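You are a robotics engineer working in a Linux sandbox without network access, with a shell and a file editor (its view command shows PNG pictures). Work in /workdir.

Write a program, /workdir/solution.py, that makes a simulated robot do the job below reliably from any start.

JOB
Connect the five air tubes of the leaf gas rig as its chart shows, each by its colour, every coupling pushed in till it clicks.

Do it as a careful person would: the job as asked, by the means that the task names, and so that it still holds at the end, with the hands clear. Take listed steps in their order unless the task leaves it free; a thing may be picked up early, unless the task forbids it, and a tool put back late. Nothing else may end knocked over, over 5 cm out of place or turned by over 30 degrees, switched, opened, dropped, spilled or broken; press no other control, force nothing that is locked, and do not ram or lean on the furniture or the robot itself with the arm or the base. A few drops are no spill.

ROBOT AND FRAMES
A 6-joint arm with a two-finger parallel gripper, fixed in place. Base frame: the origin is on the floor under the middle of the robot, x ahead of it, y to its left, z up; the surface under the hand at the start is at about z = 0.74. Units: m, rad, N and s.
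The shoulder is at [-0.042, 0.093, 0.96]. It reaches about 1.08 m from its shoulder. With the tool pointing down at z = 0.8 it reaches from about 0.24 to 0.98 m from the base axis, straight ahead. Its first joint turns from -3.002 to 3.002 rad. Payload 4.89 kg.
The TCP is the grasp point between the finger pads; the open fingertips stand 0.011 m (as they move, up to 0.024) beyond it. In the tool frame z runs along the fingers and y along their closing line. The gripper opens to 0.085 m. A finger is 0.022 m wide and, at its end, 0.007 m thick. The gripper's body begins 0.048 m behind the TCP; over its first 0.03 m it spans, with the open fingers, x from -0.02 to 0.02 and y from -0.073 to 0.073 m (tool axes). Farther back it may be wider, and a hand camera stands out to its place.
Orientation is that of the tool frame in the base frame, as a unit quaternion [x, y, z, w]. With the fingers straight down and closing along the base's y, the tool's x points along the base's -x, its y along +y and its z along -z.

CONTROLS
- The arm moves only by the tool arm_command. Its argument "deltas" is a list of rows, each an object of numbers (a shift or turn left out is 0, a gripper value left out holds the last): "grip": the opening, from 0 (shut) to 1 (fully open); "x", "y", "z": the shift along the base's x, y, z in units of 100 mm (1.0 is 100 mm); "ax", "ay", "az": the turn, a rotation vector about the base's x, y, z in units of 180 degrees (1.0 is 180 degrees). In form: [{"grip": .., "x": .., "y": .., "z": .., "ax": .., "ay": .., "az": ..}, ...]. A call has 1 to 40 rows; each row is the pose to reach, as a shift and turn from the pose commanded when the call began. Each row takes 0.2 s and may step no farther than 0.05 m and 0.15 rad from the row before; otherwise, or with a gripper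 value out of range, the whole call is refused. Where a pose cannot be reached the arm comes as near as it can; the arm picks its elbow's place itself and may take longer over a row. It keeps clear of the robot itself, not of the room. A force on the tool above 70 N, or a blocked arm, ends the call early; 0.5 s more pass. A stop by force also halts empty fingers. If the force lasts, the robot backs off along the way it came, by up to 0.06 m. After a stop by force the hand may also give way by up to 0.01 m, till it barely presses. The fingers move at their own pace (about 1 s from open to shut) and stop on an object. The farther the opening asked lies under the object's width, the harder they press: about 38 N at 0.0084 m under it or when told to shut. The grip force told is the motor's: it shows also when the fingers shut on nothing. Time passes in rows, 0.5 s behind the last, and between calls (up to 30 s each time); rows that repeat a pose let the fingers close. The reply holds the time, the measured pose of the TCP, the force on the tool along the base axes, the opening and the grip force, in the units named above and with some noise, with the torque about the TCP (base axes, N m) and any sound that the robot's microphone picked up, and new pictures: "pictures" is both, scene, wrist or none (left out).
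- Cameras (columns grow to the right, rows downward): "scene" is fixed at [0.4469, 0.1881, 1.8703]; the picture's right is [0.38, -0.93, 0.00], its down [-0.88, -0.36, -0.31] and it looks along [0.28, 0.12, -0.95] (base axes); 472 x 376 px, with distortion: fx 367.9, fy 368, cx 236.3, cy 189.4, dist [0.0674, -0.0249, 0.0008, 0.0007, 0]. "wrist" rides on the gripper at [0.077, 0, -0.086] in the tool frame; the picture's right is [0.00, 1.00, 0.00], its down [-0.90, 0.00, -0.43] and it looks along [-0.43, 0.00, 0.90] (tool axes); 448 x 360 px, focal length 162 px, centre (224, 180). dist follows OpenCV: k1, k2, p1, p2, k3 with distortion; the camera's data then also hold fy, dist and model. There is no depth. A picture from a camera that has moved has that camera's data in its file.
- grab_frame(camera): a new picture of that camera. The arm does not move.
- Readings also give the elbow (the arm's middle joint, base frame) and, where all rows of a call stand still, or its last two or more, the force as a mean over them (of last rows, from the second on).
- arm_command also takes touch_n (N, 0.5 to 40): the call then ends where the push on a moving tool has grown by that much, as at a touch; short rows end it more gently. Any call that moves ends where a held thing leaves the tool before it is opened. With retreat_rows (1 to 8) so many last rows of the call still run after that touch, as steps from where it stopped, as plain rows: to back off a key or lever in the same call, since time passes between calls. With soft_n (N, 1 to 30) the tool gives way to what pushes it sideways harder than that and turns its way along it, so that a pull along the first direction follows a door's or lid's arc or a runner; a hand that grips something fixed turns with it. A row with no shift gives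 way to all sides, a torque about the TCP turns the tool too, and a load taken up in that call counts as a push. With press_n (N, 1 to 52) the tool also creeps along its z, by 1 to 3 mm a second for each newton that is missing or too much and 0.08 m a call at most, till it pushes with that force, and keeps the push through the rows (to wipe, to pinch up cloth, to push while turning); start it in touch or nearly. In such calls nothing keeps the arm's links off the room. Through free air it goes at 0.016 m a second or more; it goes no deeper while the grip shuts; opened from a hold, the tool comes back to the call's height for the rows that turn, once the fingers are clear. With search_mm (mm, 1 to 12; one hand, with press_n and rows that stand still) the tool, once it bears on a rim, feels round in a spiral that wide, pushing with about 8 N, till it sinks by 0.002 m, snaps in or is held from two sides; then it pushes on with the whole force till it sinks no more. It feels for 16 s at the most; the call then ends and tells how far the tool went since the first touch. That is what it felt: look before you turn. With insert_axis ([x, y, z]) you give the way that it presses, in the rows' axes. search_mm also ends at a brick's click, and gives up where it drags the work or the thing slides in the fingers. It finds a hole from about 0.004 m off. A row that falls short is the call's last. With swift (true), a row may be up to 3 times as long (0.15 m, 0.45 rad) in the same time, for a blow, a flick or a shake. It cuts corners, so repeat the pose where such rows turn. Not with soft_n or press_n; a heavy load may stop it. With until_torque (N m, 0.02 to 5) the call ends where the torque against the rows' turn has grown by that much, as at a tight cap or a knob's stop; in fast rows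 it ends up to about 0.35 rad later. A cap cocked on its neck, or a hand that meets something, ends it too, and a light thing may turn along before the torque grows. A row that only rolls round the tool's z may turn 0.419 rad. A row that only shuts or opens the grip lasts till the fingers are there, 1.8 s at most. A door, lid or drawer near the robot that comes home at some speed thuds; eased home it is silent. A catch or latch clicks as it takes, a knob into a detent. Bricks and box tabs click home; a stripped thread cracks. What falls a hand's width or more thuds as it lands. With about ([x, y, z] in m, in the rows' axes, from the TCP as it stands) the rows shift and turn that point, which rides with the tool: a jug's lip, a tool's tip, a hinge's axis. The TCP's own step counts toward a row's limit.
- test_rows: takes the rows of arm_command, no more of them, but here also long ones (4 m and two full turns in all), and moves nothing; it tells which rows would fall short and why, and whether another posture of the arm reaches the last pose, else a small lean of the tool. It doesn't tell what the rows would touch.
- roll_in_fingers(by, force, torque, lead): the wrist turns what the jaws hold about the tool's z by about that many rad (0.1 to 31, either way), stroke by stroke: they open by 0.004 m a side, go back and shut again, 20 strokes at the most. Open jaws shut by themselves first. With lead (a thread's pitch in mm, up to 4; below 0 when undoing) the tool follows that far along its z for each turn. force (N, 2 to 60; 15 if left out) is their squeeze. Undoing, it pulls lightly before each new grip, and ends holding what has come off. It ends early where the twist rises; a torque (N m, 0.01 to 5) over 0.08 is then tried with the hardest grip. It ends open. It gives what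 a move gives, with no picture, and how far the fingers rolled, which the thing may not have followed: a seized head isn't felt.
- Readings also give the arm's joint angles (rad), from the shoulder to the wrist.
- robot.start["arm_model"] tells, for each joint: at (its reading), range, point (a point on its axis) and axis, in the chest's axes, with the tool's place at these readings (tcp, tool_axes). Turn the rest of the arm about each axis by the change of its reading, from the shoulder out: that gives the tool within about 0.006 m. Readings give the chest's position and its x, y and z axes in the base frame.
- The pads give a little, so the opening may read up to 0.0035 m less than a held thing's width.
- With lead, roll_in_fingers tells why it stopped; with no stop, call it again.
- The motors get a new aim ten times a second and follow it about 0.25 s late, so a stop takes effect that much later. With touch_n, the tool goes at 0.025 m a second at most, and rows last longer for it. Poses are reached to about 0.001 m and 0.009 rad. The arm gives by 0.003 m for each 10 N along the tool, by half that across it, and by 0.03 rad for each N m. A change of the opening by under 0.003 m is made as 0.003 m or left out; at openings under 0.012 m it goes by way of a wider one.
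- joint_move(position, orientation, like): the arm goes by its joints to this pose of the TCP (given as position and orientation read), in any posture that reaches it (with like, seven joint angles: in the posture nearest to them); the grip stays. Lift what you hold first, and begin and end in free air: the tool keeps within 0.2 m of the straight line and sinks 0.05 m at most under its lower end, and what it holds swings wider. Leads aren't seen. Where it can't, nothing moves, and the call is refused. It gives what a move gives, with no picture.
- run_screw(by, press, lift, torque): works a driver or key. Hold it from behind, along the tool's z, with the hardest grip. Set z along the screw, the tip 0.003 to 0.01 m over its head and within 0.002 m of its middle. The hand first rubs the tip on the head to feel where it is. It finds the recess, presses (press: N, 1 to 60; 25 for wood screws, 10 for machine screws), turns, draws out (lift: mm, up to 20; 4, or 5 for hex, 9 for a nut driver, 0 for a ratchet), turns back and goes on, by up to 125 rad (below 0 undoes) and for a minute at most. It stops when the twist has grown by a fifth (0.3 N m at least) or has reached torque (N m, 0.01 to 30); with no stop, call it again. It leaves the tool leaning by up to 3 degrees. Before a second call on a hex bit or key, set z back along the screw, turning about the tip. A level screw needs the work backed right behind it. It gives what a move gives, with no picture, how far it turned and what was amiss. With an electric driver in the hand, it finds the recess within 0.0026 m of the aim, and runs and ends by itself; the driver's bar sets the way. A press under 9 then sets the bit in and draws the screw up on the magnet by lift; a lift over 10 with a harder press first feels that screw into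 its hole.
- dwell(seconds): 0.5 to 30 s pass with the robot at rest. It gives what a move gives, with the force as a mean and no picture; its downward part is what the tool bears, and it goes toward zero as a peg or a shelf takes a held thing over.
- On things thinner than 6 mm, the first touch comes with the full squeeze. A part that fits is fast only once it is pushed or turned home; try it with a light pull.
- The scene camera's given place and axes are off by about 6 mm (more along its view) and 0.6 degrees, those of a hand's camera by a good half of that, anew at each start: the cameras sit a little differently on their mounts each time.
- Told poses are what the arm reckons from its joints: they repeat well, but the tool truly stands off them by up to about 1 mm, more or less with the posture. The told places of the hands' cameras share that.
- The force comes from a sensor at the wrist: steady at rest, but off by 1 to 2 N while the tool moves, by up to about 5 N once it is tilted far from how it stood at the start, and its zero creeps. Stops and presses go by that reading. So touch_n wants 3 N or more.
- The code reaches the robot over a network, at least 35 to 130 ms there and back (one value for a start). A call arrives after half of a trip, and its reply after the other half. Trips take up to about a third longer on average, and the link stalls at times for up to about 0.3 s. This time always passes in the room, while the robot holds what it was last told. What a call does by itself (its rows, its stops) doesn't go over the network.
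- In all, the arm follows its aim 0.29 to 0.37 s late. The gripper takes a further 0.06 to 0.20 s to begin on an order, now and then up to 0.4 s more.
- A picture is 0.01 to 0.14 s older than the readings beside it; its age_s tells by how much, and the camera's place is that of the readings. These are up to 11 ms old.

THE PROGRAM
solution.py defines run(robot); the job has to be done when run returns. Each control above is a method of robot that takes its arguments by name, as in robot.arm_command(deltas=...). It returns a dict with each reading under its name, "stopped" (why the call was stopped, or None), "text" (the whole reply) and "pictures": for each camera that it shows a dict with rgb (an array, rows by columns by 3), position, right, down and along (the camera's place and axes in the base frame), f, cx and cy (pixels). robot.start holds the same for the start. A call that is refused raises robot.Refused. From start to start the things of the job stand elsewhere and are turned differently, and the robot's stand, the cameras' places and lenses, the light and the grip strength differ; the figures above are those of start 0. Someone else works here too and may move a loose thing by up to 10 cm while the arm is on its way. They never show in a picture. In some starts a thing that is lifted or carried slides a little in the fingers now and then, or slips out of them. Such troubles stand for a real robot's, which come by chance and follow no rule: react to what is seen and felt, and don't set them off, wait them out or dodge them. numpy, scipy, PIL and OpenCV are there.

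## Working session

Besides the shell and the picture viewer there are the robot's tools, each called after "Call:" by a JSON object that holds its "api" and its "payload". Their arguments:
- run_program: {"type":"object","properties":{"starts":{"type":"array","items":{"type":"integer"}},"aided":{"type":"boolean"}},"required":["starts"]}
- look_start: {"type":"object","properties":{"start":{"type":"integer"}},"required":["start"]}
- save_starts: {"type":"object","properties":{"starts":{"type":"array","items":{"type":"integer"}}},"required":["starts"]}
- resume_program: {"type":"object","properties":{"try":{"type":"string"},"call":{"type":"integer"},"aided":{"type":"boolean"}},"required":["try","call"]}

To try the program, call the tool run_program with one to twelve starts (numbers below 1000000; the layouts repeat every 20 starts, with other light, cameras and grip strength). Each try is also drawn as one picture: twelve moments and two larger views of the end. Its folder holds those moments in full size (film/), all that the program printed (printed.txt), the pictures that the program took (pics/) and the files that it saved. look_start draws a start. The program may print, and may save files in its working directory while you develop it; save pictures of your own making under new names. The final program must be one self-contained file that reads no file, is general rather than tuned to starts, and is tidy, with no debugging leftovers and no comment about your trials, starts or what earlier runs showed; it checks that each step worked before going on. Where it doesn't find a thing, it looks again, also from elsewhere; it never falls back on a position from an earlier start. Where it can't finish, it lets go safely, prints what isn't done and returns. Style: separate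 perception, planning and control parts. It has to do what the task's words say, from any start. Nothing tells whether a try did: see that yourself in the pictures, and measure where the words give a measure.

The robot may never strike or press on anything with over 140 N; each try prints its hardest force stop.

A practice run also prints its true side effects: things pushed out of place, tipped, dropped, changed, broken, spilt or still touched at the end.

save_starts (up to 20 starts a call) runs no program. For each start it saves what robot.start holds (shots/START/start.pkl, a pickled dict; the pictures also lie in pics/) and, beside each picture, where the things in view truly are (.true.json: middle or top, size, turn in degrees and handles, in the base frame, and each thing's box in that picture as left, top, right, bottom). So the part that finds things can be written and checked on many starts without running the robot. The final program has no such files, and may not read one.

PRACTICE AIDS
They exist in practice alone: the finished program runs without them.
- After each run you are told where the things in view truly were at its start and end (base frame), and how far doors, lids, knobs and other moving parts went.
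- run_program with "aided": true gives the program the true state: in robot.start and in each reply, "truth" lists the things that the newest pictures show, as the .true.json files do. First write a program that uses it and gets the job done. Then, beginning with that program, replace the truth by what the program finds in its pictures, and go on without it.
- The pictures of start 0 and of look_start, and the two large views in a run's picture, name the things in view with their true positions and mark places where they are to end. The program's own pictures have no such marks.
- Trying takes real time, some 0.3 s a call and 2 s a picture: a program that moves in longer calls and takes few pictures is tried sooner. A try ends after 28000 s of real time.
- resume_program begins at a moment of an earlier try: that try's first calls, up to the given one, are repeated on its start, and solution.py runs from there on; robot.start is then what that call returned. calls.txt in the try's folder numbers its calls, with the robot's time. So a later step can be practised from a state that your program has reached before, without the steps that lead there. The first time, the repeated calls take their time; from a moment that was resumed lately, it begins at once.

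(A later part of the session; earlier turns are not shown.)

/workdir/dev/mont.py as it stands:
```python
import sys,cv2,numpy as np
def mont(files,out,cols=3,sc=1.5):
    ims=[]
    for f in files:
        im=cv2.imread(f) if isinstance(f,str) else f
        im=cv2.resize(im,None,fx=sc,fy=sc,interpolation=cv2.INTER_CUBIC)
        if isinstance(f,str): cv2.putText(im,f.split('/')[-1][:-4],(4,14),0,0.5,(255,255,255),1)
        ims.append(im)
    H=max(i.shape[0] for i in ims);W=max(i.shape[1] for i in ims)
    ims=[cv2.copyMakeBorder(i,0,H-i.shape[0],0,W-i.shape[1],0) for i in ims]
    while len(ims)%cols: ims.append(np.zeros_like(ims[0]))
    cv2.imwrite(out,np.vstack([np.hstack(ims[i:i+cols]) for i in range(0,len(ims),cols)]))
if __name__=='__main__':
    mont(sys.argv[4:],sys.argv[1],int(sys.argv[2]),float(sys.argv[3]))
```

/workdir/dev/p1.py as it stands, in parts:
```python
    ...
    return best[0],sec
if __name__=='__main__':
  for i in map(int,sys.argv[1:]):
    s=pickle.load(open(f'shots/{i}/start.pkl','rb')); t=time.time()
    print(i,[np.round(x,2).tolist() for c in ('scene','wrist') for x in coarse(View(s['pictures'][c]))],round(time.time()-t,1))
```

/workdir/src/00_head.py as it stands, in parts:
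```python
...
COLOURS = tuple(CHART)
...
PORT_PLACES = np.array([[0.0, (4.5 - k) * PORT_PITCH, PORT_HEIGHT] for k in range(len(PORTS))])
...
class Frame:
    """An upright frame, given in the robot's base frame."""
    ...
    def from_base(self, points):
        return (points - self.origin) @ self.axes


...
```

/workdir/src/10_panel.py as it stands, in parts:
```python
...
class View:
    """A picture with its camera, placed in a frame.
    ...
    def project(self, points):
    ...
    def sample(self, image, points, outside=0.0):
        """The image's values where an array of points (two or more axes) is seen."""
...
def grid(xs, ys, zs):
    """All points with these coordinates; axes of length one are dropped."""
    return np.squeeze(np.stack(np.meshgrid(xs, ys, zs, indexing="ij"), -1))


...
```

Call:
{"api": "run_program", "payload": {"starts": [0,2,7,10,14,16,17,19], "aided": true}}

```text
start 0: the program ran to its end; ended at 43 s after 15 calls; force stops 0; side effects: none; picture: runs/006_start0/film.png
truly, at the start (base frame, m): red tube middle [0.909, 0.122, 0.745]; red coupling middle [0.976, 0.193, 0.747], turned -25.0 degrees; yellow tube middle [0.553, 0.558, 0.743]; yellow coupling middle [0.567, 0.643, 0.746], turned -13.0 degrees; yellow coupling middle [0.619, 0.631, 0.746], turned -14.0 degrees; green tube middle [0.932, 0.115, 0.744]; green coupling middle [1.016, 0.16, 0.746], turned -82.0 degrees; green coupling middle [1.028, 0.1, 0.746], turned -81.0 degrees; blue tube middle [0.398, 0.605, 0.743]; blue coupling middle [0.414, 0.698, 0.746], turned -26.0 degrees; blue coupling middle [0.463, 0.675, 0.746], turned -26.0 degrees; purple tube middle [0.681, 0.241, 0.743]; purple coupling middle [0.641, 0.327, 0.746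], turned 9.0 degrees; purple coupling middle [0.694, 0.335, 0.746], turned 9.0 degrees
truly, at the end (base frame, m): red tube middle [0.909, 0.122, 0.745]; red coupling middle [0.915, 0.218, 0.746], turned -20.0 degrees; red coupling middle [0.976, 0.193, 0.747], turned -25.0 degrees; yellow tube middle [0.553, 0.558, 0.743]; yellow coupling middle [0.567, 0.643, 0.746], turned -13.0 degrees; yellow coupling middle [0.619, 0.631, 0.746], turned -14.0 degrees; green tube middle [0.932, 0.115, 0.744]; green coupling middle [1.016, 0.16, 0.746], turned -82.0 degrees; green coupling middle [1.028, 0.1, 0.746], turned -81.0 degrees; blue tube middle [0.398, 0.605, 0.743]; blue coupling middle [0.414, 0.698, 0.746], turned -26.0 degrees; blue coupling middle [0.463, 0.675, 0.746], turned -26.0 degrees; purple tube middle [0.681, 0.241, 0.743]; purple coupling middle [0.641, 0.327, 0.746], turned 9.0 degrees; purple coupling middle [0.694, 0.335, 0.746], turned 9.0 degrees; tube chart middle [0.921, 0.555, 0.873], turned -45.0 degrees
coarse 0.6758377 Frame(origin=array([0.725, 0.375, 0.74 ]), yaw=np.float64(0.7853981633974483))
near 0.9787781 Frame(origin=array([0.72 , 0.365, 0.74 ]), yaw=np.float64(0.7853981633974483))
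9 Frame(origin=array([0.71797078, 0.36217151, 0.74044162]), yaw=np.float64(0.7766107933078962)) [-0.     -0.0006  0.0004  0.0006  0.0007  0.0011] 0.01658725903249092
[0, 1, 2, 3, 4, 5, 6] [0.7216 0.3674 0.7408] 44.43 [ 0.0003  0.0004  0.0058 -0.0075  0.0029  0.0022] 0.059
[1, 2, 3, 5, 6, 7] [0.7223 0.367  0.7413] 44.66 [-0.0006  0.0017  0.0058 -0.0053  0.0037 -0.0007] 0.047
[0, 1, 2, 3, 4, 5, 6, 7, 8, 9] [0.7225 0.3669 0.74  ] 44.8 [-0.0012  0.0005  0.0066 -0.0055  0.0051 -0.0022] 0.054
[0, 1, 2, 3, 4, 5, 6, 7, 8, 9] [0.7221 0.3669 0.7405] 44.79 [-0.0008  0.001   0.0061 -0.0048  0.0051 -0.0016] 0.065
[1, 2, 3, 4, 6, 7, 8] [0.7222 0.367  0.7406] 44.78 [-0.0009  0.001   0.006  -0.0049  0.0058 -0.0014] 0.062
[3, 4, 5, 6, 7, 8, 9] [0.7222 0.367  0.7405] 44.76 [-0.001   0.001   0.006  -0.0049  0.0059 -0.0014] 0.069

start 2: the program ran to its end; ended at 44 s after 15 calls; force stops 0; side effects: none; picture: runs/006_start2/film.png
truly, at the start (base frame, m): red tube middle [0.834, 0.3, 0.744]; red coupling middle [0.906, 0.362, 0.746], turned -65.0 degrees; red coupling middle [0.927, 0.312, 0.746], turned -65.0 degrees; yellow tube middle [0.378, 0.601, 0.743]; yellow coupling middle [0.445, 0.668, 0.746], turned -62.0 degrees; yellow coupling middle [0.471, 0.62, 0.746], turned -62.0 degrees; green tube middle [0.947, 0.2, 0.743]; green coupling middle [1.003, 0.278, 0.746], turned -52.0 degrees; green coupling middle [1.036, 0.235, 0.746], turned -52.0 degrees; blue tube middle [0.416, 0.791, 0.743]; blue coupling middle [0.437, 0.883, 0.746], turned -29.0 degrees; blue coupling middle [0.485, 0.857, 0.746], turned -29.0 degrees; purple tube middle [0.756, 0.305, 0.744]; purple coupling middle [0.669, 0.341, 0.746], turned 51.0 degrees; purple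 coupling middle [0.702, 0.384, 0.746], turned 52.0 degrees
truly, at the end (base frame, m): red tube middle [0.834, 0.3, 0.744]; red coupling middle [0.906, 0.362, 0.746], turned -65.0 degrees; red coupling middle [0.927, 0.312, 0.746], turned -65.0 degrees; yellow tube middle [0.378, 0.601, 0.743]; yellow coupling middle [0.445, 0.668, 0.746], turned -62.0 degrees; yellow coupling middle [0.471, 0.62, 0.746], turned -62.0 degrees; green tube middle [0.947, 0.2, 0.743]; green coupling middle [1.003, 0.278, 0.746], turned -52.0 degrees; green coupling middle [1.036, 0.235, 0.746], turned -52.0 degrees; blue tube middle [0.416, 0.791, 0.743]; blue coupling middle [0.437, 0.883, 0.746], turned -29.0 degrees; blue coupling middle [0.485, 0.857, 0.746], turned -29.0 degrees; purple tube middle [0.756, 0.305, 0.744]; purple coupling middle [0.669, 0.341, 0.746], turned 51.0 degrees; purple coupling middle [0.702, 0.384, 0.746], turned 52.0 degrees
coarse 0.968526 Frame(origin=array([0.675, 0.51 , 0.74 ]), yaw=np.float64(0.7853981633974483))
near 0.975742 Frame(origin=array([0.65, 0.51, 0.74]), yaw=np.float64(0.7853981633974483))
10 Frame(origin=array([0.65103683, 0.50989022, 0.73966432]), yaw=np.float64(0.7844968430781142)) [-0.      0.0005 -0.0003 -0.0005  0.0024  0.0037] 0.023991586261274733
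[0, 1, 2, 3, 4, 5, 6] [0.6497 0.5098 0.7394] 44.96 [ 0.0006  0.0005 -0.001   0.0015  0.003   0.0036] 0.028
[1, 2, 3, 5, 6, 7, 8] [0.6496 0.5101 0.7397] 44.96 [ 0.001   0.0005 -0.001   0.0008  0.0028  0.004 ] 0.031
[0, 1, 2, 3, 4, 5, 6, 7, 8, 9] [0.6497 0.5097 0.7395] 45.01 [ 0.0004  0.0002 -0.0009  0.0007  0.0036  0.0038] 0.046
[0, 1, 2, 3, 4, 5, 6, 7, 8, 9] [0.6499 0.5096 0.7391] 45.04 [ 0.0001 -0.0001 -0.0006  0.0008  0.0041  0.0033] 0.039
[1, 2, 3, 4, 6, 7, 8] [0.6498 0.5097 0.7392] 45.09 [-0.0001 -0.0001 -0.0007  0.0005  0.0049  0.0026] 0.038
[3, 4, 5, 6, 7, 8, 9] [0.6498 0.5097 0.7393] 45.1 [-0.0001 -0.0001 -0.0007  0.0004  0.0049  0.0025] 0.041

start 7: the program ran to its end; ended at 44 s after 15 calls; force stops 0; side effects: none; picture: runs/006_start7/film.png
truly, at the start (base frame, m): red tube middle [0.86, 0.264, 0.743]; red coupling middle [0.874, 0.358, 0.746], turned -26.0 degrees; red coupling middle [0.923, 0.334, 0.746], turned -26.0 degrees; yellow tube middle [0.365, 0.662, 0.743]; yellow coupling middle [0.408, 0.746, 0.746], turned -43.0 degrees; yellow coupling middle [0.447, 0.709, 0.746], turned -43.0 degrees; green tube middle [0.724, 0.099, 0.743]; green coupling middle [0.762, 0.186, 0.746], turned -40.0 degrees; green coupling middle [0.804, 0.151, 0.746], turned -40.0 degrees; blue tube middle [0.27, 0.714, 0.743]; blue coupling middle [0.31, 0.8, 0.746], turned -41.0 degrees; blue coupling middle [0.35, 0.765, 0.746], turned -41.0 degrees; purple tube middle [0.728, 0.192, 0.743]; purple coupling middle [0.71, 0.262, 0.746], turned 25.0 degrees; purple coupling middle [0.759, 0.284, 0.746], turned 25.0 degrees
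truly, at the end (base frame, m): red tube middle [0.86, 0.264, 0.743]; red coupling middle [0.874, 0.358, 0.746], turned -26.0 degrees; red coupling middle [0.923, 0.334, 0.746], turned -26.0 degrees; yellow tube middle [0.365, 0.662, 0.743]; yellow coupling middle [0.408, 0.746, 0.746], turned -43.0 degrees; yellow coupling middle [0.447, 0.709, 0.746], turned -43.0 degrees; green tube middle [0.724, 0.099, 0.743]; green coupling middle [0.762, 0.186, 0.746], turned -40.0 degrees; green coupling middle [0.804, 0.151, 0.746], turned -40.0 degrees; blue tube middle [0.27, 0.714, 0.743]; blue coupling middle [0.31, 0.8, 0.746], turned -41.0 degrees; blue coupling middle [0.35, 0.765, 0.746], turned -41.0 degrees; purple tube middle [0.728, 0.192, 0.743]; purple coupling middle [0.71, 0.262, 0.746], turned 25.0 degrees; purple coupling middle [0.759, 0.284, 0.746], turned 25.0 degrees; tube chart middle [0.828, 0.673, 0.873], turned -50.0 degrees
coarse 0.96644217 Frame(origin=array([0.615, 0.465, 0.74 ]), yaw=np.float64(0.7853981633974483))
near 0.97242546 Frame(origin=array([0.615, 0.475, 0.74 ]), yaw=np.float64(0.7941248096574198))
10 Frame(origin=array([0.61634853, 0.47765177, 0.73956345]), yaw=np.float64(0.7846497856807376)) [ 0.      0.0006 -0.0004 -0.0007  0.0007  0.001 ] 0.01809677685471911
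[0, 1, 2, 3, 4, 5, 6] [0.6148 0.4746 0.7397] 44.88 [-0.0008 -0.0009 -0.0032 -0.0002 -0.0003  0.0017] 0.016
[1, 2, 3, 5, 6, 7, 8] [0.6146 0.4745 0.7404] 44.9 [-0.0011 -0.0004 -0.0036 -0.0001  0.0008  0.0016] 0.029
[0, 1, 2, 3, 4, 5, 6, 7, 8, 9] [0.615  0.474  0.7404] 44.95 [-0.0017 -0.0004 -0.0036  0.      0.001   0.0016] 0.032
[0, 1, 2, 3, 4, 5, 6, 7, 8, 9] [0.6153 0.4738 0.7398] 44.98 [-0.002  -0.0008 -0.0031 -0.0001  0.001   0.0011] 0.041
[1, 2, 3, 4, 6, 7, 8] [0.6153 0.4738 0.7398] 44.96 [-0.002  -0.0008 -0.003   0.0001  0.0008  0.0015] 0.044
[3, 4, 5, 6, 7, 8, 9] [0.6153 0.4738 0.7398] 44.98 [-0.002  -0.0008 -0.0031  0.0001  0.0008  0.0014] 0.055

start 10: the program ran to its end; ended at 44 s after 15 calls; force stops 0; side effects: none; picture: runs/006_start10/film.png
truly, at the start (base frame, m): red tube middle [0.722, 0.205, 0.748]; red coupling middle [0.745, 0.3, 0.746], turned -39.0 degrees; red coupling middle [0.787, 0.266, 0.746], turned -39.0 degrees; yellow tube middle [0.342, 0.532, 0.743]; yellow coupling middle [0.421, 0.584, 0.746], turned -73.0 degrees; yellow coupling middle [0.437, 0.532, 0.746], turned -73.0 degrees; green tube middle [0.949, 0.167, 0.743]; green coupling middle [0.989, 0.253, 0.746], turned -41.0 degrees; green coupling middle [1.03, 0.217, 0.746], turned -41.0 degrees; blue tube middle [0.23, 0.589, 0.743]; blue coupling middle [0.264, 0.678, 0.746], turned -37.0 degrees; blue coupling middle [0.307, 0.646, 0.746], turned -37.0 degrees; purple tube middle [0.763, 0.182, 0.743]; purple coupling middle [0.672, 0.208, 0.746], turned 58.0 degrees; purple coupling middle [0.701, 0.253, 0.746], turned 58.0 degrees
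truly, at the end (base frame, m): red tube middle [0.722, 0.205, 0.748]; red coupling middle [0.745, 0.3, 0.746], turned -39.0 degrees; red coupling middle [0.787, 0.266, 0.746], turned -39.0 degrees; yellow tube middle [0.342, 0.532, 0.743]; yellow coupling middle [0.421, 0.584, 0.746], turned -73.0 degrees; yellow coupling middle [0.437, 0.532, 0.746], turned -73.0 degrees; green tube middle [0.949, 0.167, 0.743]; green coupling middle [0.989, 0.253, 0.746], turned -41.0 degrees; green coupling middle [1.03, 0.217, 0.746], turned -41.0 degrees; blue tube middle [0.23, 0.589, 0.743]; blue coupling middle [0.264, 0.678, 0.746], turned -37.0 degrees; blue coupling middle [0.307, 0.646, 0.746], turned -37.0 degrees; purple tube middle [0.763, 0.182, 0.743]; purple coupling middle [0.672, 0.208, 0.746], turned 58.0 degrees; purple coupling middle [0.701, 0.253, 0.746], turned 58.0 degrees; tube chart middle [0.881, 0.558, 0.873], turned -43.0 degrees
coarse 0.95117176 Frame(origin=array([0.645, 0.4  , 0.74 ]), yaw=np.float64(0.7853981633974483))
near 0.96812695 Frame(origin=array([0.65 , 0.435, 0.74 ]), yaw=np.float64(0.7679448708775052))
10 Frame(origin=array([0.65243111, 0.43670567, 0.73955836]), yaw=np.float64(0.7831382573300705)) [ 0.      0.0006 -0.0004 -0.0007  0.0001  0.0002] 0.030435940157985897
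[0, 1, 2, 3, 4, 5, 6] [0.6507 0.4383 0.7393] 44.87 [ 0.0015  0.0011 -0.0001  0.0014  0.0022  0.0006] 0.04
[1, 2, 3, 5, 6, 7, 8] [0.6505 0.4385 0.7382] 45.05 [ 0.0015 -0.0003  0.0003  0.      0.0029 -0.0006] 0.054
[0, 1, 2, 3, 4, 5, 6, 7, 8, 9] [0.6507 0.438  0.7372] 45.06 [ 0.001  -0.0009  0.001   0.0011  0.0028 -0.0005] 0.056
[0, 1, 2, 3, 4, 5, 6, 7, 8, 9] [0.6501 0.4384 0.7386] 44.96 [ 0.0019 -0.0001  0.      0.0003  0.0016  0.0006] 0.054
[1, 2, 3, 4, 6, 7, 8] [0.6501 0.4383 0.7385] 44.95 [ 0.0021 -0.0001  0.0001  0.0004  0.0009  0.001 ] 0.046
[3, 4, 5, 6, 7, 8, 9] [0.6501 0.4384 0.7386] 44.96 [ 0.0021 -0.0001  0.0001  0.0004  0.0009  0.0009] 0.05

start 14: the program ran to its end; ended at 44 s after 15 calls; force stops 0; side effects: none; picture: runs/006_start14/film.png
truly, at the start (base frame, m): red tube middle [0.571, 0.246, 0.749]; red coupling middle [0.632, 0.313, 0.746], turned -59.0 degrees; red coupling middle [0.666, 0.269, 0.747], turned -60.0 degrees; yellow tube middle [0.348, 0.723, 0.743]; yellow coupling middle [0.378, 0.813, 0.746], turned -35.0 degrees; yellow coupling middle [0.422, 0.782, 0.746], turned -35.0 degrees; green tube middle [0.688, 0.099, 0.743]; green coupling middle [0.7, 0.194, 0.746], turned -24.0 degrees; green coupling middle [0.749, 0.172, 0.746], turned -24.0 degrees; blue tube middle [0.167, 0.812, 0.743]; blue coupling middle [0.253, 0.851, 0.746], turned -82.0 degrees; blue coupling middle [0.261, 0.798, 0.746], turned -82.0 degrees; purple tube middle [0.617, 0.239, 0.743]; purple coupling middle [0.525, 0.259, 0.746], turned 62.0 degrees; purple coupling middle [0.55, 0.307, 0.746], turned 62.0 degrees
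truly, at the end (base frame, m): red tube middle [0.571, 0.246, 0.749]; red coupling middle [0.632, 0.313, 0.746], turned -59.0 degrees; red coupling middle [0.666, 0.269, 0.747], turned -60.0 degrees; yellow tube middle [0.348, 0.723, 0.743]; green tube middle [0.688, 0.099, 0.743]; green coupling middle [0.7, 0.194, 0.746], turned -24.0 degrees; green coupling middle [0.749, 0.172, 0.746], turned -24.0 degrees; blue tube middle [0.167, 0.812, 0.743]; blue coupling middle [0.253, 0.851, 0.746], turned -82.0 degrees; blue coupling middle [0.261, 0.798, 0.746], turned -82.0 degrees; purple tube middle [0.617, 0.239, 0.743]; purple coupling middle [0.525, 0.259, 0.746], turned 62.0 degrees; purple coupling middle [0.55, 0.307, 0.746], turned 62.0 degrees
coarse 0.9682025 Frame(origin=array([0.54, 0.48, 0.74]), yaw=np.float64(0.8115781021773634))
near 0.9581636 Frame(origin=array([0.54 , 0.475, 0.74 ]), yaw=np.float64(0.7766715171374767))
10 Frame(origin=array([0.54221511, 0.47634507, 0.73893542]), yaw=np.float64(0.7846101801583777)) [-0.      0.0016 -0.001  -0.0015 -0.0013 -0.0019] 0.04453498427855607
[0, 1, 2, 3, 4, 5, 6] [0.5437 0.4742 0.7396] 44.86 [-0.002   0.     -0.0018 -0.0066 -0.0028 -0.0012] 0.044
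[1, 2, 3, 5, 6, 7, 8] [0.544  0.474  0.7397] 44.93 [-0.0024  0.0005 -0.0018 -0.0054 -0.0027 -0.0024] 0.049
[0, 1, 2, 3, 4, 5, 6, 7, 8, 9] [0.5441 0.4735 0.7387] 44.95 [-0.0029 -0.0001 -0.0012 -0.0046 -0.0026 -0.0024] 0.052
[0, 1, 2, 3, 4, 5, 6, 7, 8, 9] [0.544  0.4737 0.7392] 44.91 [-0.0027  0.0002 -0.0015 -0.005  -0.0029 -0.002 ] 0.054
[1, 2, 3, 4, 6, 7, 8] [0.544  0.4739 0.7395] 45.0 [-0.0029  0.0002 -0.0018 -0.0056 -0.0016 -0.0033] 0.063
[3, 4, 5, 6, 7, 8, 9] [0.544  0.4739 0.7395] 45.01 [-0.0029  0.0002 -0.0018 -0.0055 -0.0017 -0.0034] 0.074

start 16: the program ran to its end; ended at 44 s after 15 calls; force stops 0; side effects: none; picture: runs/006_start16/film.png
truly, at the start (base frame, m): red tube middle [0.815, 0.137, 0.745]; red coupling middle [0.806, 0.237, 0.747], turned -8.0 degrees; red coupling middle [0.886, 0.206, 0.746], turned -30.0 degrees; yellow tube middle [0.271, 0.483, 0.743]; yellow coupling middle [0.329, 0.557, 0.746], turned -54.0 degrees; yellow coupling middle [0.361, 0.514, 0.746], turned -54.0 degrees; green tube middle [0.871, 0.025, 0.743]; green coupling middle [0.884, 0.12, 0.746], turned -24.0 degrees; green coupling middle [0.933, 0.097, 0.746], turned -24.0 degrees; blue tube middle [0.391, 0.626, 0.743]; blue coupling middle [0.392, 0.721, 0.746], turned -17.0 degrees; blue coupling middle [0.444, 0.705, 0.746], turned -17.0 degrees; purple tube middle [0.765, 0.165, 0.743]; purple coupling middle [0.673, 0.188, 0.746], turned 60.0 degrees; purple coupling middle [0.699, 0.234, 0.746], turned 60.0 degrees
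truly, at the end (base frame, m): red tube middle [0.815, 0.137, 0.745]; red coupling middle [0.806, 0.237, 0.747], turned -8.0 degrees; red coupling middle [0.886, 0.206, 0.746], turned -30.0 degrees; yellow tube middle [0.271, 0.483, 0.743]; yellow coupling middle [0.329, 0.557, 0.746], turned -54.0 degrees; yellow coupling middle [0.361, 0.514, 0.746], turned -54.0 degrees; green tube middle [0.871, 0.025, 0.743]; green coupling middle [0.884, 0.12, 0.746], turned -24.0 degrees; green coupling middle [0.933, 0.097, 0.746], turned -24.0 degrees; blue tube middle [0.391, 0.626, 0.743]; blue coupling middle [0.392, 0.721, 0.746], turned -17.0 degrees; blue coupling middle [0.444, 0.705, 0.746], turned -17.0 degrees; purple tube middle [0.765, 0.165, 0.743]; purple coupling middle [0.673, 0.188, 0.746], turned 60.0 degrees; purple coupling middle [0.699, 0.234, 0.746], turned 60.0 degrees; tube chart middle [0.886, 0.572, 0.873], turned -46.0 degrees
coarse 0.9379064 Frame(origin=array([0.64, 0.4 , 0.74]), yaw=np.float64(0.7853981633974483))
near 0.9604473 Frame(origin=array([0.62 , 0.405, 0.74 ]), yaw=np.float64(0.7853981633974483))
8 Frame(origin=array([0.61495286, 0.40338363, 0.7410123 ]), yaw=np.float64(0.7778387132422886)) [ 0.     -0.0015  0.001   0.0014 -0.0002 -0.0004] 0.021008093350516788
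[0, 1, 2, 3, 4, 5, 6] [0.6138 0.4049 0.7414] 44.57 [ 0.0013 -0.0024  0.0012 -0.0026  0.0017 -0.0007] 0.026
[1, 2, 3, 5, 6, 7, 8] [0.6139 0.4046 0.7416] 44.83 [ 0.0001 -0.002   0.0009 -0.0019  0.0042 -0.0039] 0.048
[0, 1, 2, 3, 4, 5, 6, 7, 8, 9] [0.6139 0.4048 0.7432] 44.83 [ 0.0003 -0.0008 -0.     -0.0029  0.004  -0.0034] 0.034
[0, 1, 2, 3, 4, 5, 6, 7, 8, 9] [0.6151 0.404  0.7404] 45.05 [-0.0016 -0.0027  0.0018 -0.0021  0.0064 -0.0062] 0.056
[1, 2, 3, 4, 6, 7, 8] [0.6151 0.4038 0.7403] 44.99 [-0.0013 -0.0027  0.002  -0.0016  0.0051 -0.0052] 0.057
[3, 4, 5, 6, 7, 8, 9] [0.6151 0.4038 0.7403] 44.98 [-0.0013 -0.0027  0.002  -0.0018  0.0051 -0.0051] 0.059

start 17: the program ran to its end; ended at 43 s after 15 calls; force stops 0; side effects: none; picture: runs/006_start17/film.png
truly, at the start (base frame, m): red tube middle [0.697, 0.038, 0.743]; red coupling middle [0.775, 0.089, 0.746], turned -74.0 degrees; red coupling middle [0.792, 0.038, 0.746], turned -73.0 degrees; yellow tube middle [0.31, 0.398, 0.743]; yellow coupling middle [0.339, 0.488, 0.746], turned -34.0 degrees; yellow coupling middle [0.384, 0.458, 0.746], turned -34.0 degrees; green tube middle [0.85, -0.086, 0.743]; green coupling middle [0.879, 0.005, 0.746], turned -34.0 degrees; green coupling middle [0.923, -0.026, 0.746], turned -34.0 degrees; blue tube middle [0.255, 0.477, 0.743]; blue coupling middle [0.262, 0.572, 0.746], turned -21.0 degrees; blue coupling middle [0.313, 0.553, 0.746], turned -20.0 degrees; purple tube middle [0.607, 0.012, 0.743]; purple coupling middle [0.568, 0.097, 0.746], turned 10.0 degrees; purple coupling middle [0.62, 0.106, 0.746], turned 5.0 degrees
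truly, at the end (base frame, m): red tube middle [0.697, 0.038, 0.743]; red coupling middle [0.775, 0.089, 0.746], turned -74.0 degrees; red coupling middle [0.792, 0.038, 0.746], turned -73.0 degrees; yellow tube middle [0.31, 0.398, 0.743]; yellow coupling middle [0.339, 0.488, 0.746], turned -34.0 degrees; yellow coupling middle [0.384, 0.458, 0.746], turned -34.0 degrees; green tube middle [0.85, -0.086, 0.743]; green coupling middle [0.879, 0.005, 0.746], turned -34.0 degrees; green coupling middle [0.923, -0.026, 0.746], turned -34.0 degrees; blue tube middle [0.255, 0.477, 0.743]; blue coupling middle [0.262, 0.572, 0.746], turned -21.0 degrees; blue coupling middle [0.313, 0.553, 0.746], turned -20.0 degrees; purple tube middle [0.607, 0.012, 0.743]; purple coupling middle [0.568, 0.097, 0.746], turned 10.0 degrees; purple coupling middle [0.62, 0.106, 0.746], turned 5.0 degrees; tube chart middle [0.817, 0.463, 0.873], turned -39.0 degrees
coarse 0.68976337 Frame(origin=array([0.615, 0.32 , 0.74 ]), yaw=np.float64(0.7853981633974483))
near 0.976024 Frame(origin=array([0.58 , 0.295, 0.74 ]), yaw=np.float64(0.7853981633974483))
10 Frame(origin=array([0.57714339, 0.29408945, 0.74079905]), yaw=np.float64(0.7879057846436778)) [-0.     -0.0012  0.0008  0.001  -0.0002 -0.0003] 0.011485907249749516
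[0, 1, 2, 3, 4, 5, 6] [0.5786 0.2973 0.7404] 45.14 [ 0.001   0.0008  0.0039  0.0023  0.0005 -0.    ] 0.023
[1, 2, 3, 5, 6, 7] [0.579  0.2975 0.7403] 45.07 [ 0.0019  0.001   0.0043  0.0028 -0.0025  0.0003] 0.024
[0, 1, 2, 3, 4, 5, 6, 7, 8, 9] [0.5788 0.2978 0.741 ] 45.07 [ 0.0022  0.0015  0.004   0.0025 -0.0026  0.0005] 0.029
[0, 1, 2, 3, 4, 5, 6, 7, 8, 9] [0.5792 0.2973 0.7397] 45.18 [ 0.0014  0.0006  0.0047  0.0029 -0.0012 -0.001 ] 0.055
[0, 1, 2, 3, 4, 6, 7, 8] [0.5792 0.2973 0.7396] 45.15 [ 0.0013  0.0006  0.0048  0.0032 -0.0012 -0.0007] 0.052
[3, 4, 5, 6, 7, 8, 9] [0.5792 0.2973 0.7395] 45.13 [ 0.0013  0.0006  0.0049  0.0032 -0.0015 -0.0005] 0.047

start 19: the program ran to its end; ended at 42 s after 15 calls; force stops 0; side effects: none; picture: runs/006_start19/film.png
truly, at the start (base frame, m): red tube middle [0.559, 0.18, 0.743]; red coupling middle [0.605, 0.262, 0.746], turned -46.0 degrees; red coupling middle [0.643, 0.224, 0.746], turned -46.0 degrees; yellow tube middle [0.208, 0.471, 0.743]; yellow coupling middle [0.192, 0.564, 0.746], turned -6.0 degrees; yellow coupling middle [0.245, 0.558, 0.746], turned -6.0 degrees; green tube middle [0.847, 0.136, 0.743]; green coupling middle [0.869, 0.229, 0.746], turned -30.0 degrees; green coupling middle [0.916, 0.202, 0.746], turned -30.0 degrees; blue tube middle [0.317, 0.651, 0.743]; blue coupling middle [0.355, 0.738, 0.746], turned -40.0 degrees; blue coupling middle [0.397, 0.704, 0.746], turned -40.0 degrees; purple tube middle [0.565, 0.291, 0.743]; purple coupling middle [0.507, 0.356, 0.746], turned 25.0 degrees; purple coupling middle [0.555, 0.378, 0.746], turned 26.0 degrees
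truly, at the end (base frame, m): red tube middle [0.559, 0.18, 0.743]; red coupling middle [0.605, 0.262, 0.746], turned -46.0 degrees; red coupling middle [0.643, 0.224, 0.746], turned -46.0 degrees; yellow tube middle [0.208, 0.471, 0.743]; yellow coupling middle [0.192, 0.564, 0.746], turned -6.0 degrees; yellow coupling middle [0.245, 0.558, 0.746], turned -6.0 degrees; green tube middle [0.847, 0.136, 0.743]; green coupling middle [0.869, 0.229, 0.746], turned -30.0 degrees; green coupling middle [0.916, 0.202, 0.746], turned -30.0 degrees; blue tube middle [0.317, 0.651, 0.743]; blue coupling middle [0.355, 0.738, 0.746], turned -40.0 degrees; blue coupling middle [0.397, 0.704, 0.746], turned -40.0 degrees; purple tube middle [0.565, 0.291, 0.743]; purple coupling middle [0.507, 0.356, 0.746], turned 25.0 degrees; purple coupling middle [0.555, 0.378, 0.746], turned 26.0 degrees; tube chart middle [0.75, 0.569, 0.873], turned -42.0 degrees
coarse 0.7500605 Frame(origin=array([0.53 , 0.465, 0.74 ]), yaw=np.float64(0.7853981633974483))
near 0.97198814 Frame(origin=array([0.51 , 0.435, 0.74 ]), yaw=np.float64(0.7853981633974483))
10 Frame(origin=array([0.50780143, 0.43512751, 0.7405136 ]), yaw=np.float64(0.7827777753579942)) [-0.     -0.0008  0.0005  0.0006 -0.0007 -0.001 ] 0.013201349543408014
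[0, 1, 2, 3, 4, 5, 6] [0.5111 0.4381 0.7401] 44.73 [-0.0004  0.002   0.0048  0.0027 -0.0009  0.0008] 0.057
[1, 2, 3, 5, 6, 7] [0.5106 0.4383 0.7391] 44.64 [ 0.0002  0.0003  0.005   0.0005 -0.0013  0.0024] 0.048
[0, 1, 2, 3, 4, 5, 6, 7, 8, 9] [0.5107 0.4379 0.7382] 44.78 [-0.0006 -0.0003  0.0056  0.0011 -0.0004  0.0018] 0.058
[0, 1, 2, 3, 4, 5, 6, 7, 8, 9] [0.51   0.4382 0.7396] 44.68 [ 0.0006  0.0006  0.0047  0.0013 -0.0021  0.0035] 0.074
[0, 2, 3, 4, 6, 7, 8] [0.51   0.4383 0.7397] 44.74 [ 0.0007  0.0006  0.0046  0.0009 -0.0019  0.0024] 0.087
[3, 4, 5, 6, 7, 8, 9] [0.5102 0.4384 0.7394] 44.74 [ 0.0007  0.0007  0.0048  0.0015 -0.0021  0.002 ] 0.111
```

```bash
cd /workdir; cat > dev/lib.py <<'E'
import sys,glob,pickle,numpy as np,cv2
sys.path.insert(0,'/workdir/dev')
from mont import mont
src=''.join(open(f).read() for f in sorted(glob.glob('/workdir/src/*.py')))
exec(compile(src,'src','exec'))
def note(*a,**k): pass
def load(d):
    log,notes=pickle.load(open(d+'/log.pkl','rb'))
    cal=[n for n in notes if n[0]=='cal'][-1][2]
    return log,notes,Frame(**cal['rig']),cal['mount']
def wrist(log,i):
    while 'wrist' not in (log[i][2].get('pictures') or {}): i-=1
    return log[i][2]['pictures']['wrist']
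def truth(log,i,rig):
    out=[]
    for t in log[i][2].get('truth',[]):
        if 'coupling' in t['name']: out.append((t['name'].split()[0],rig.from_base(np.array(t['centre'])),t['yaw'],t['tilt']))
    return out
E
python3 - <<'E'
import sys; sys.path.insert(0,'/workdir/dev')
from lib import *
ims=[]
for d in sorted(glob.glob('runs/006_*')):
    log,notes,rig,mount=load(d)
    t=[n[1] for n in notes if n[0] in('top','survey')]
    for i in (t[1],t[2],t[6]): ims.append(wrist(log,i)['rgb'][:260,:,::-1].copy())
mont(ims,'v/a.png',4,1.0)
E
```

```text
(no output)
```

View /workdir/v/a.png

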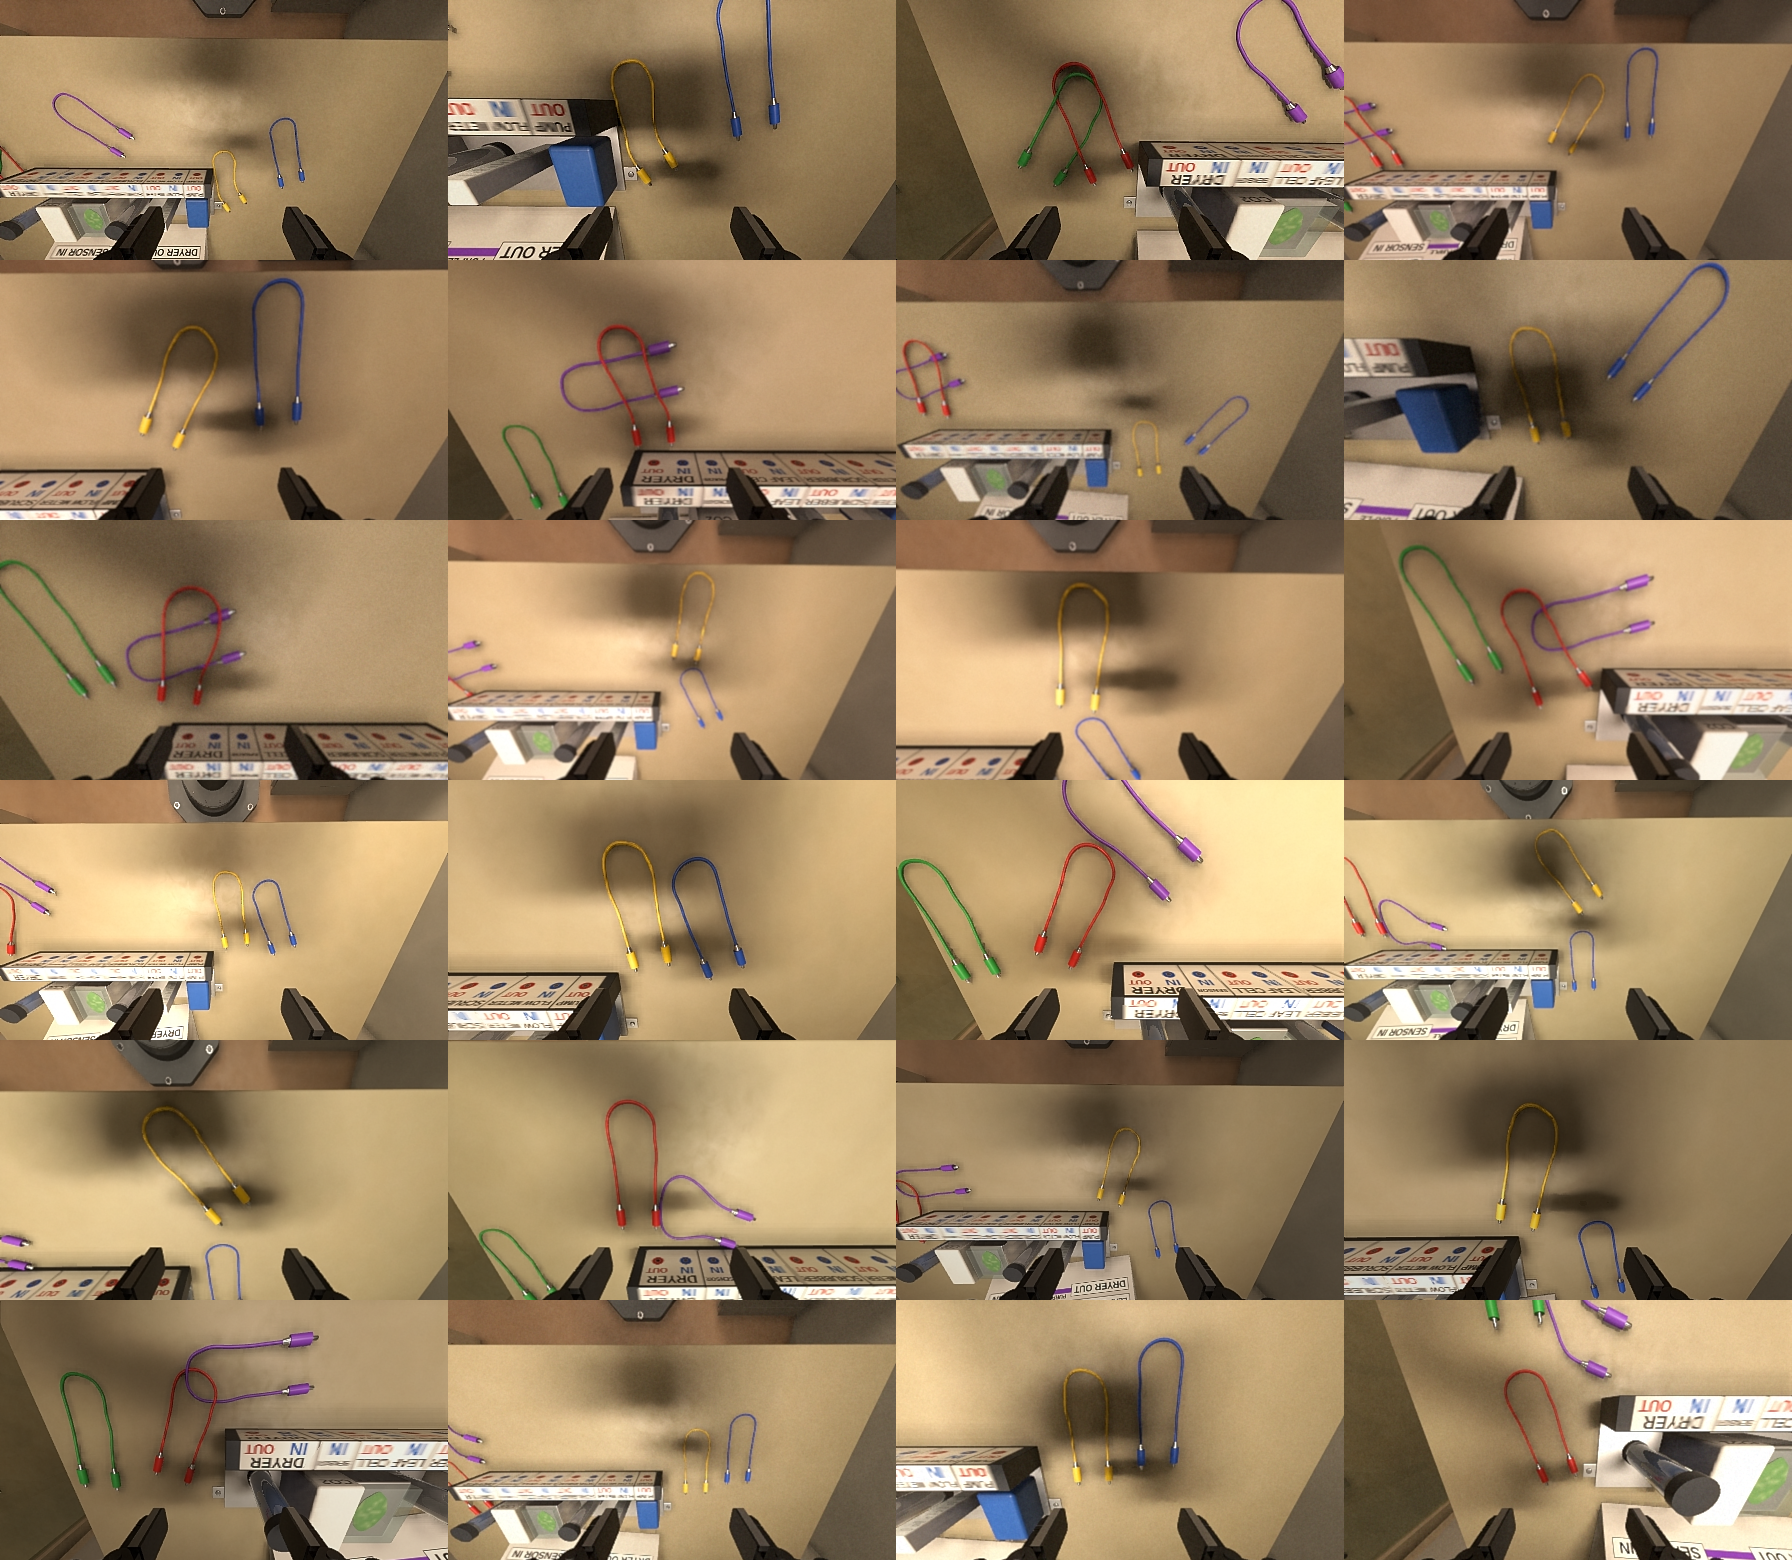

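```bash
cd /workdir; python3 - <<'E'
import sys; sys.path.insert(0,'/workdir/dev')
from lib import *
np.set_printoptions(precision=2,suppress=True)
S={c:[] for c in COLOURS}; crops=[]
for d in sorted(glob.glob('runs/006_*')):
    log,notes,rig,mount=load(d); T=[]
    for n in notes:
        if n[0]!='top': continue
        v=View(wrist(log,n[1]),rig,mount); im=v.rgb.astype(np.float32)
        for c,p,yaw,tilt in truth(log,n[1],rig):
            uv=v.project(p)
            if not(20<uv[0]<428 and 20<uv[1]<200): continue
            col=v.sample(im,p+grid(np.linspace(-.003,.003,5),np.linspace(-.003,.003,5),0)).reshape(-1,3).mean(0)
            tab=np.median(v.sample(im,p*[1,1,0]+grid(np.linspace(-.025,.025,15),np.linspace(-.025,.025,15),0)).reshape(-1,3),0)
            S[c].append(np.r_[col/tab,col,tab]); T.append(tab/tab[1])
            if np.random.rand()<.35: x,y=uv.astype(int); crops.append(v.rgb[y-20:y+20,x-20:x+20,::-1].copy())
    print(d,np.median(T,0),np.std(T,0))
for c in S:
    a=np.array(S[c]); r=a[:,:3]; ch=r/r.mean(1,keepdims=True)
    print(c,len(a),'ratio',np.median(r,0),'chroma',np.percentile(ch,[3,50,97],axis=0).tolist().__repr__()[:0],*np.percentile(ch,[3,50,97],axis=0))
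mont(crops[:48],'v/a.png',12,3.8)
E
```

```text
runs/006_start0 [1.21 1.   0.71] [0.1  0.   0.07]
runs/006_start10 [1.29 1.   0.75] [0.04 0.   0.06]
runs/006_start14 [1.23 1.   0.75] [0.08 0.   0.08]
runs/006_start16 [1.21 1.   0.72] [0.09 0.   0.06]
runs/006_start17 [1.19 1.   0.72] [0.05 0.   0.07]
runs/006_start19 [1.18 1.   0.74] [0.08 0.   0.08]
runs/006_start2 [1.17 1.   0.72] [0.08 0.   0.07]
runs/006_start7 [1.17 1.   0.74] [0.05 0.   0.06]
red 50 ratio [1.24 0.41 0.42] chroma  [1.58 0.52 0.48] [1.79 0.59 0.62] [1.98 0.67 0.76]
yellow 32 ratio [1.34 1.31 0.38] chroma  [1.03 1.18 0.18] [1.38 1.26 0.36] [1.51 1.31 0.79]
green 34 ratio [0.5  1.15 0.76] chroma  [0.55 1.37 0.87] [0.62 1.43 0.94] [0.66 1.57 0.97]
blue 20 ratio [0.42 0.72 1.68] chroma  [0.41 0.74 1.72] [0.45 0.76 1.79] [0.5  0.8  1.84]
purple 60 ratio [0.86 0.57 1.45] chroma  [0.87 0.54 1.32] [0.9  0.6  1.49] [1.03 0.66 1.57]
```

View /workdir/v/a.png

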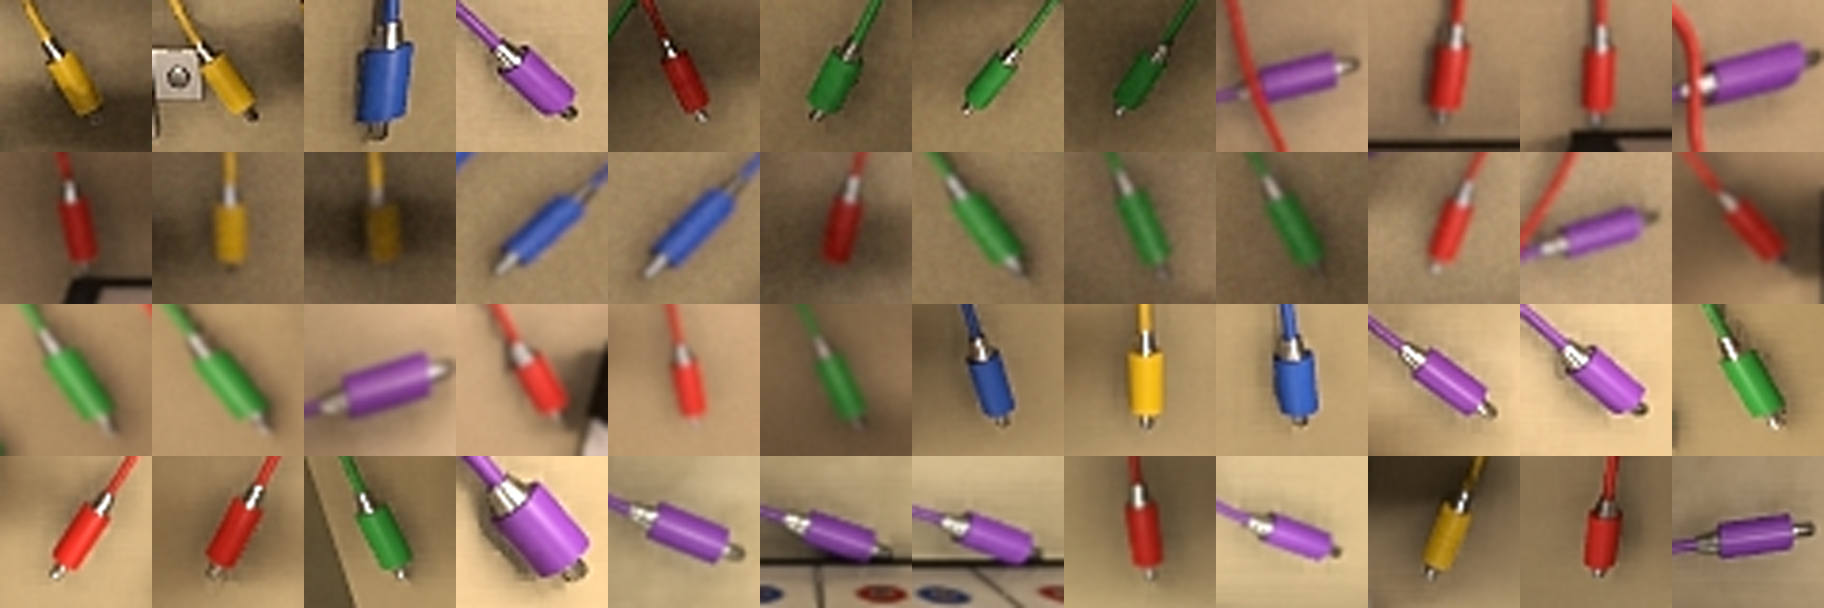

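```bash
cd /workdir; cat > dev/layouts.py <<'E'
import sys; sys.path.insert(0,'/workdir/dev')
from lib import *
import json
C={0:(.722,.367),1:(.62,.48),2:(.65,.51),3:(.69,.478),4:(.727,.442),5:(.655,.375),6:(.69,.33),7:(.615,.474),8:(.615,.405),9:(.545,.41),10:(.65,.438),11:(.585,.44),12:(.62,.47),13:(.59,.44),14:(.544,.474),15:(.655,.372),16:(.615,.404),17:(.579,.297),18:(.51,.44),19:(.51,.438)}
if __name__=='__main__':
  ims=[]; col=dict(red=(0,0,255),yellow=(0,200,230),green=(0,160,0),blue=(255,0,0),purple=(200,0,160))
  for i in range(20):
    rig=Frame(np.r_[C[i],.74],np.pi/4); im=np.full((230,460,3),255,np.uint8)
    px=lambda p:(int(230-p[1]*360),int(90-p[0]*360))
    cv2.rectangle(im,px((0,.224)),px((.12,-.224)),(120,120,120),-1)
    for p in PORT_PLACES: cv2.circle(im,px(p),2,(0,0,0),-1)
    seen={}
    for k in (i,i+20):
      for cam in ('scene','wrist'):
        for t in json.load(open(f'shots/{k}/pics/000_{cam}.true.json'))['things']: seen[(t['name'],tuple(t['centre']))]=t
    for t in seen.values():
        c=col.get(t['name'].split()[0])
        if c is None: print(i,rig.from_base(np.array(t['centre'])).round(2),t['size'],t['yaw']); continue
        if 'tube' in t['name']:
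            P=[px(rig.from_base(np.array(q))) for q in t['corners']]; cv2.polylines(im,[np.array(P)],True,c,1)
        else: cv2.circle(im,px(rig.from_base(np.array(t['centre']))),4,c,-1)
    cv2.circle(im,px(rig.from_base(np.array([.06,0,0]))),int(.92*360),(0,0,0),1)
    # table front edge from wrist picture
    s=pickle.load(open(f'shots/{i}/start.pkl','rb')); v=View(s['pictures']['scene'],rig)
    yy,xx=np.meshgrid((230-np.arange(460))/360,(90-np.arange(230))/360)
    bg=v.sample(v.rgb,np.stack([xx,yy,0*xx],-1))[...,::-1]
    im=np.where((im==255).all(-1,keepdims=True),(bg*.6+100).astype(np.uint8),im)
    cv2.putText(im,str(i),(3,14),0,.5,(0,0,0)); ims.append(im)
  mont(ims,'v/a.png',4,1)
E
python3 dev/layouts.py
```

```text
(no output)
```

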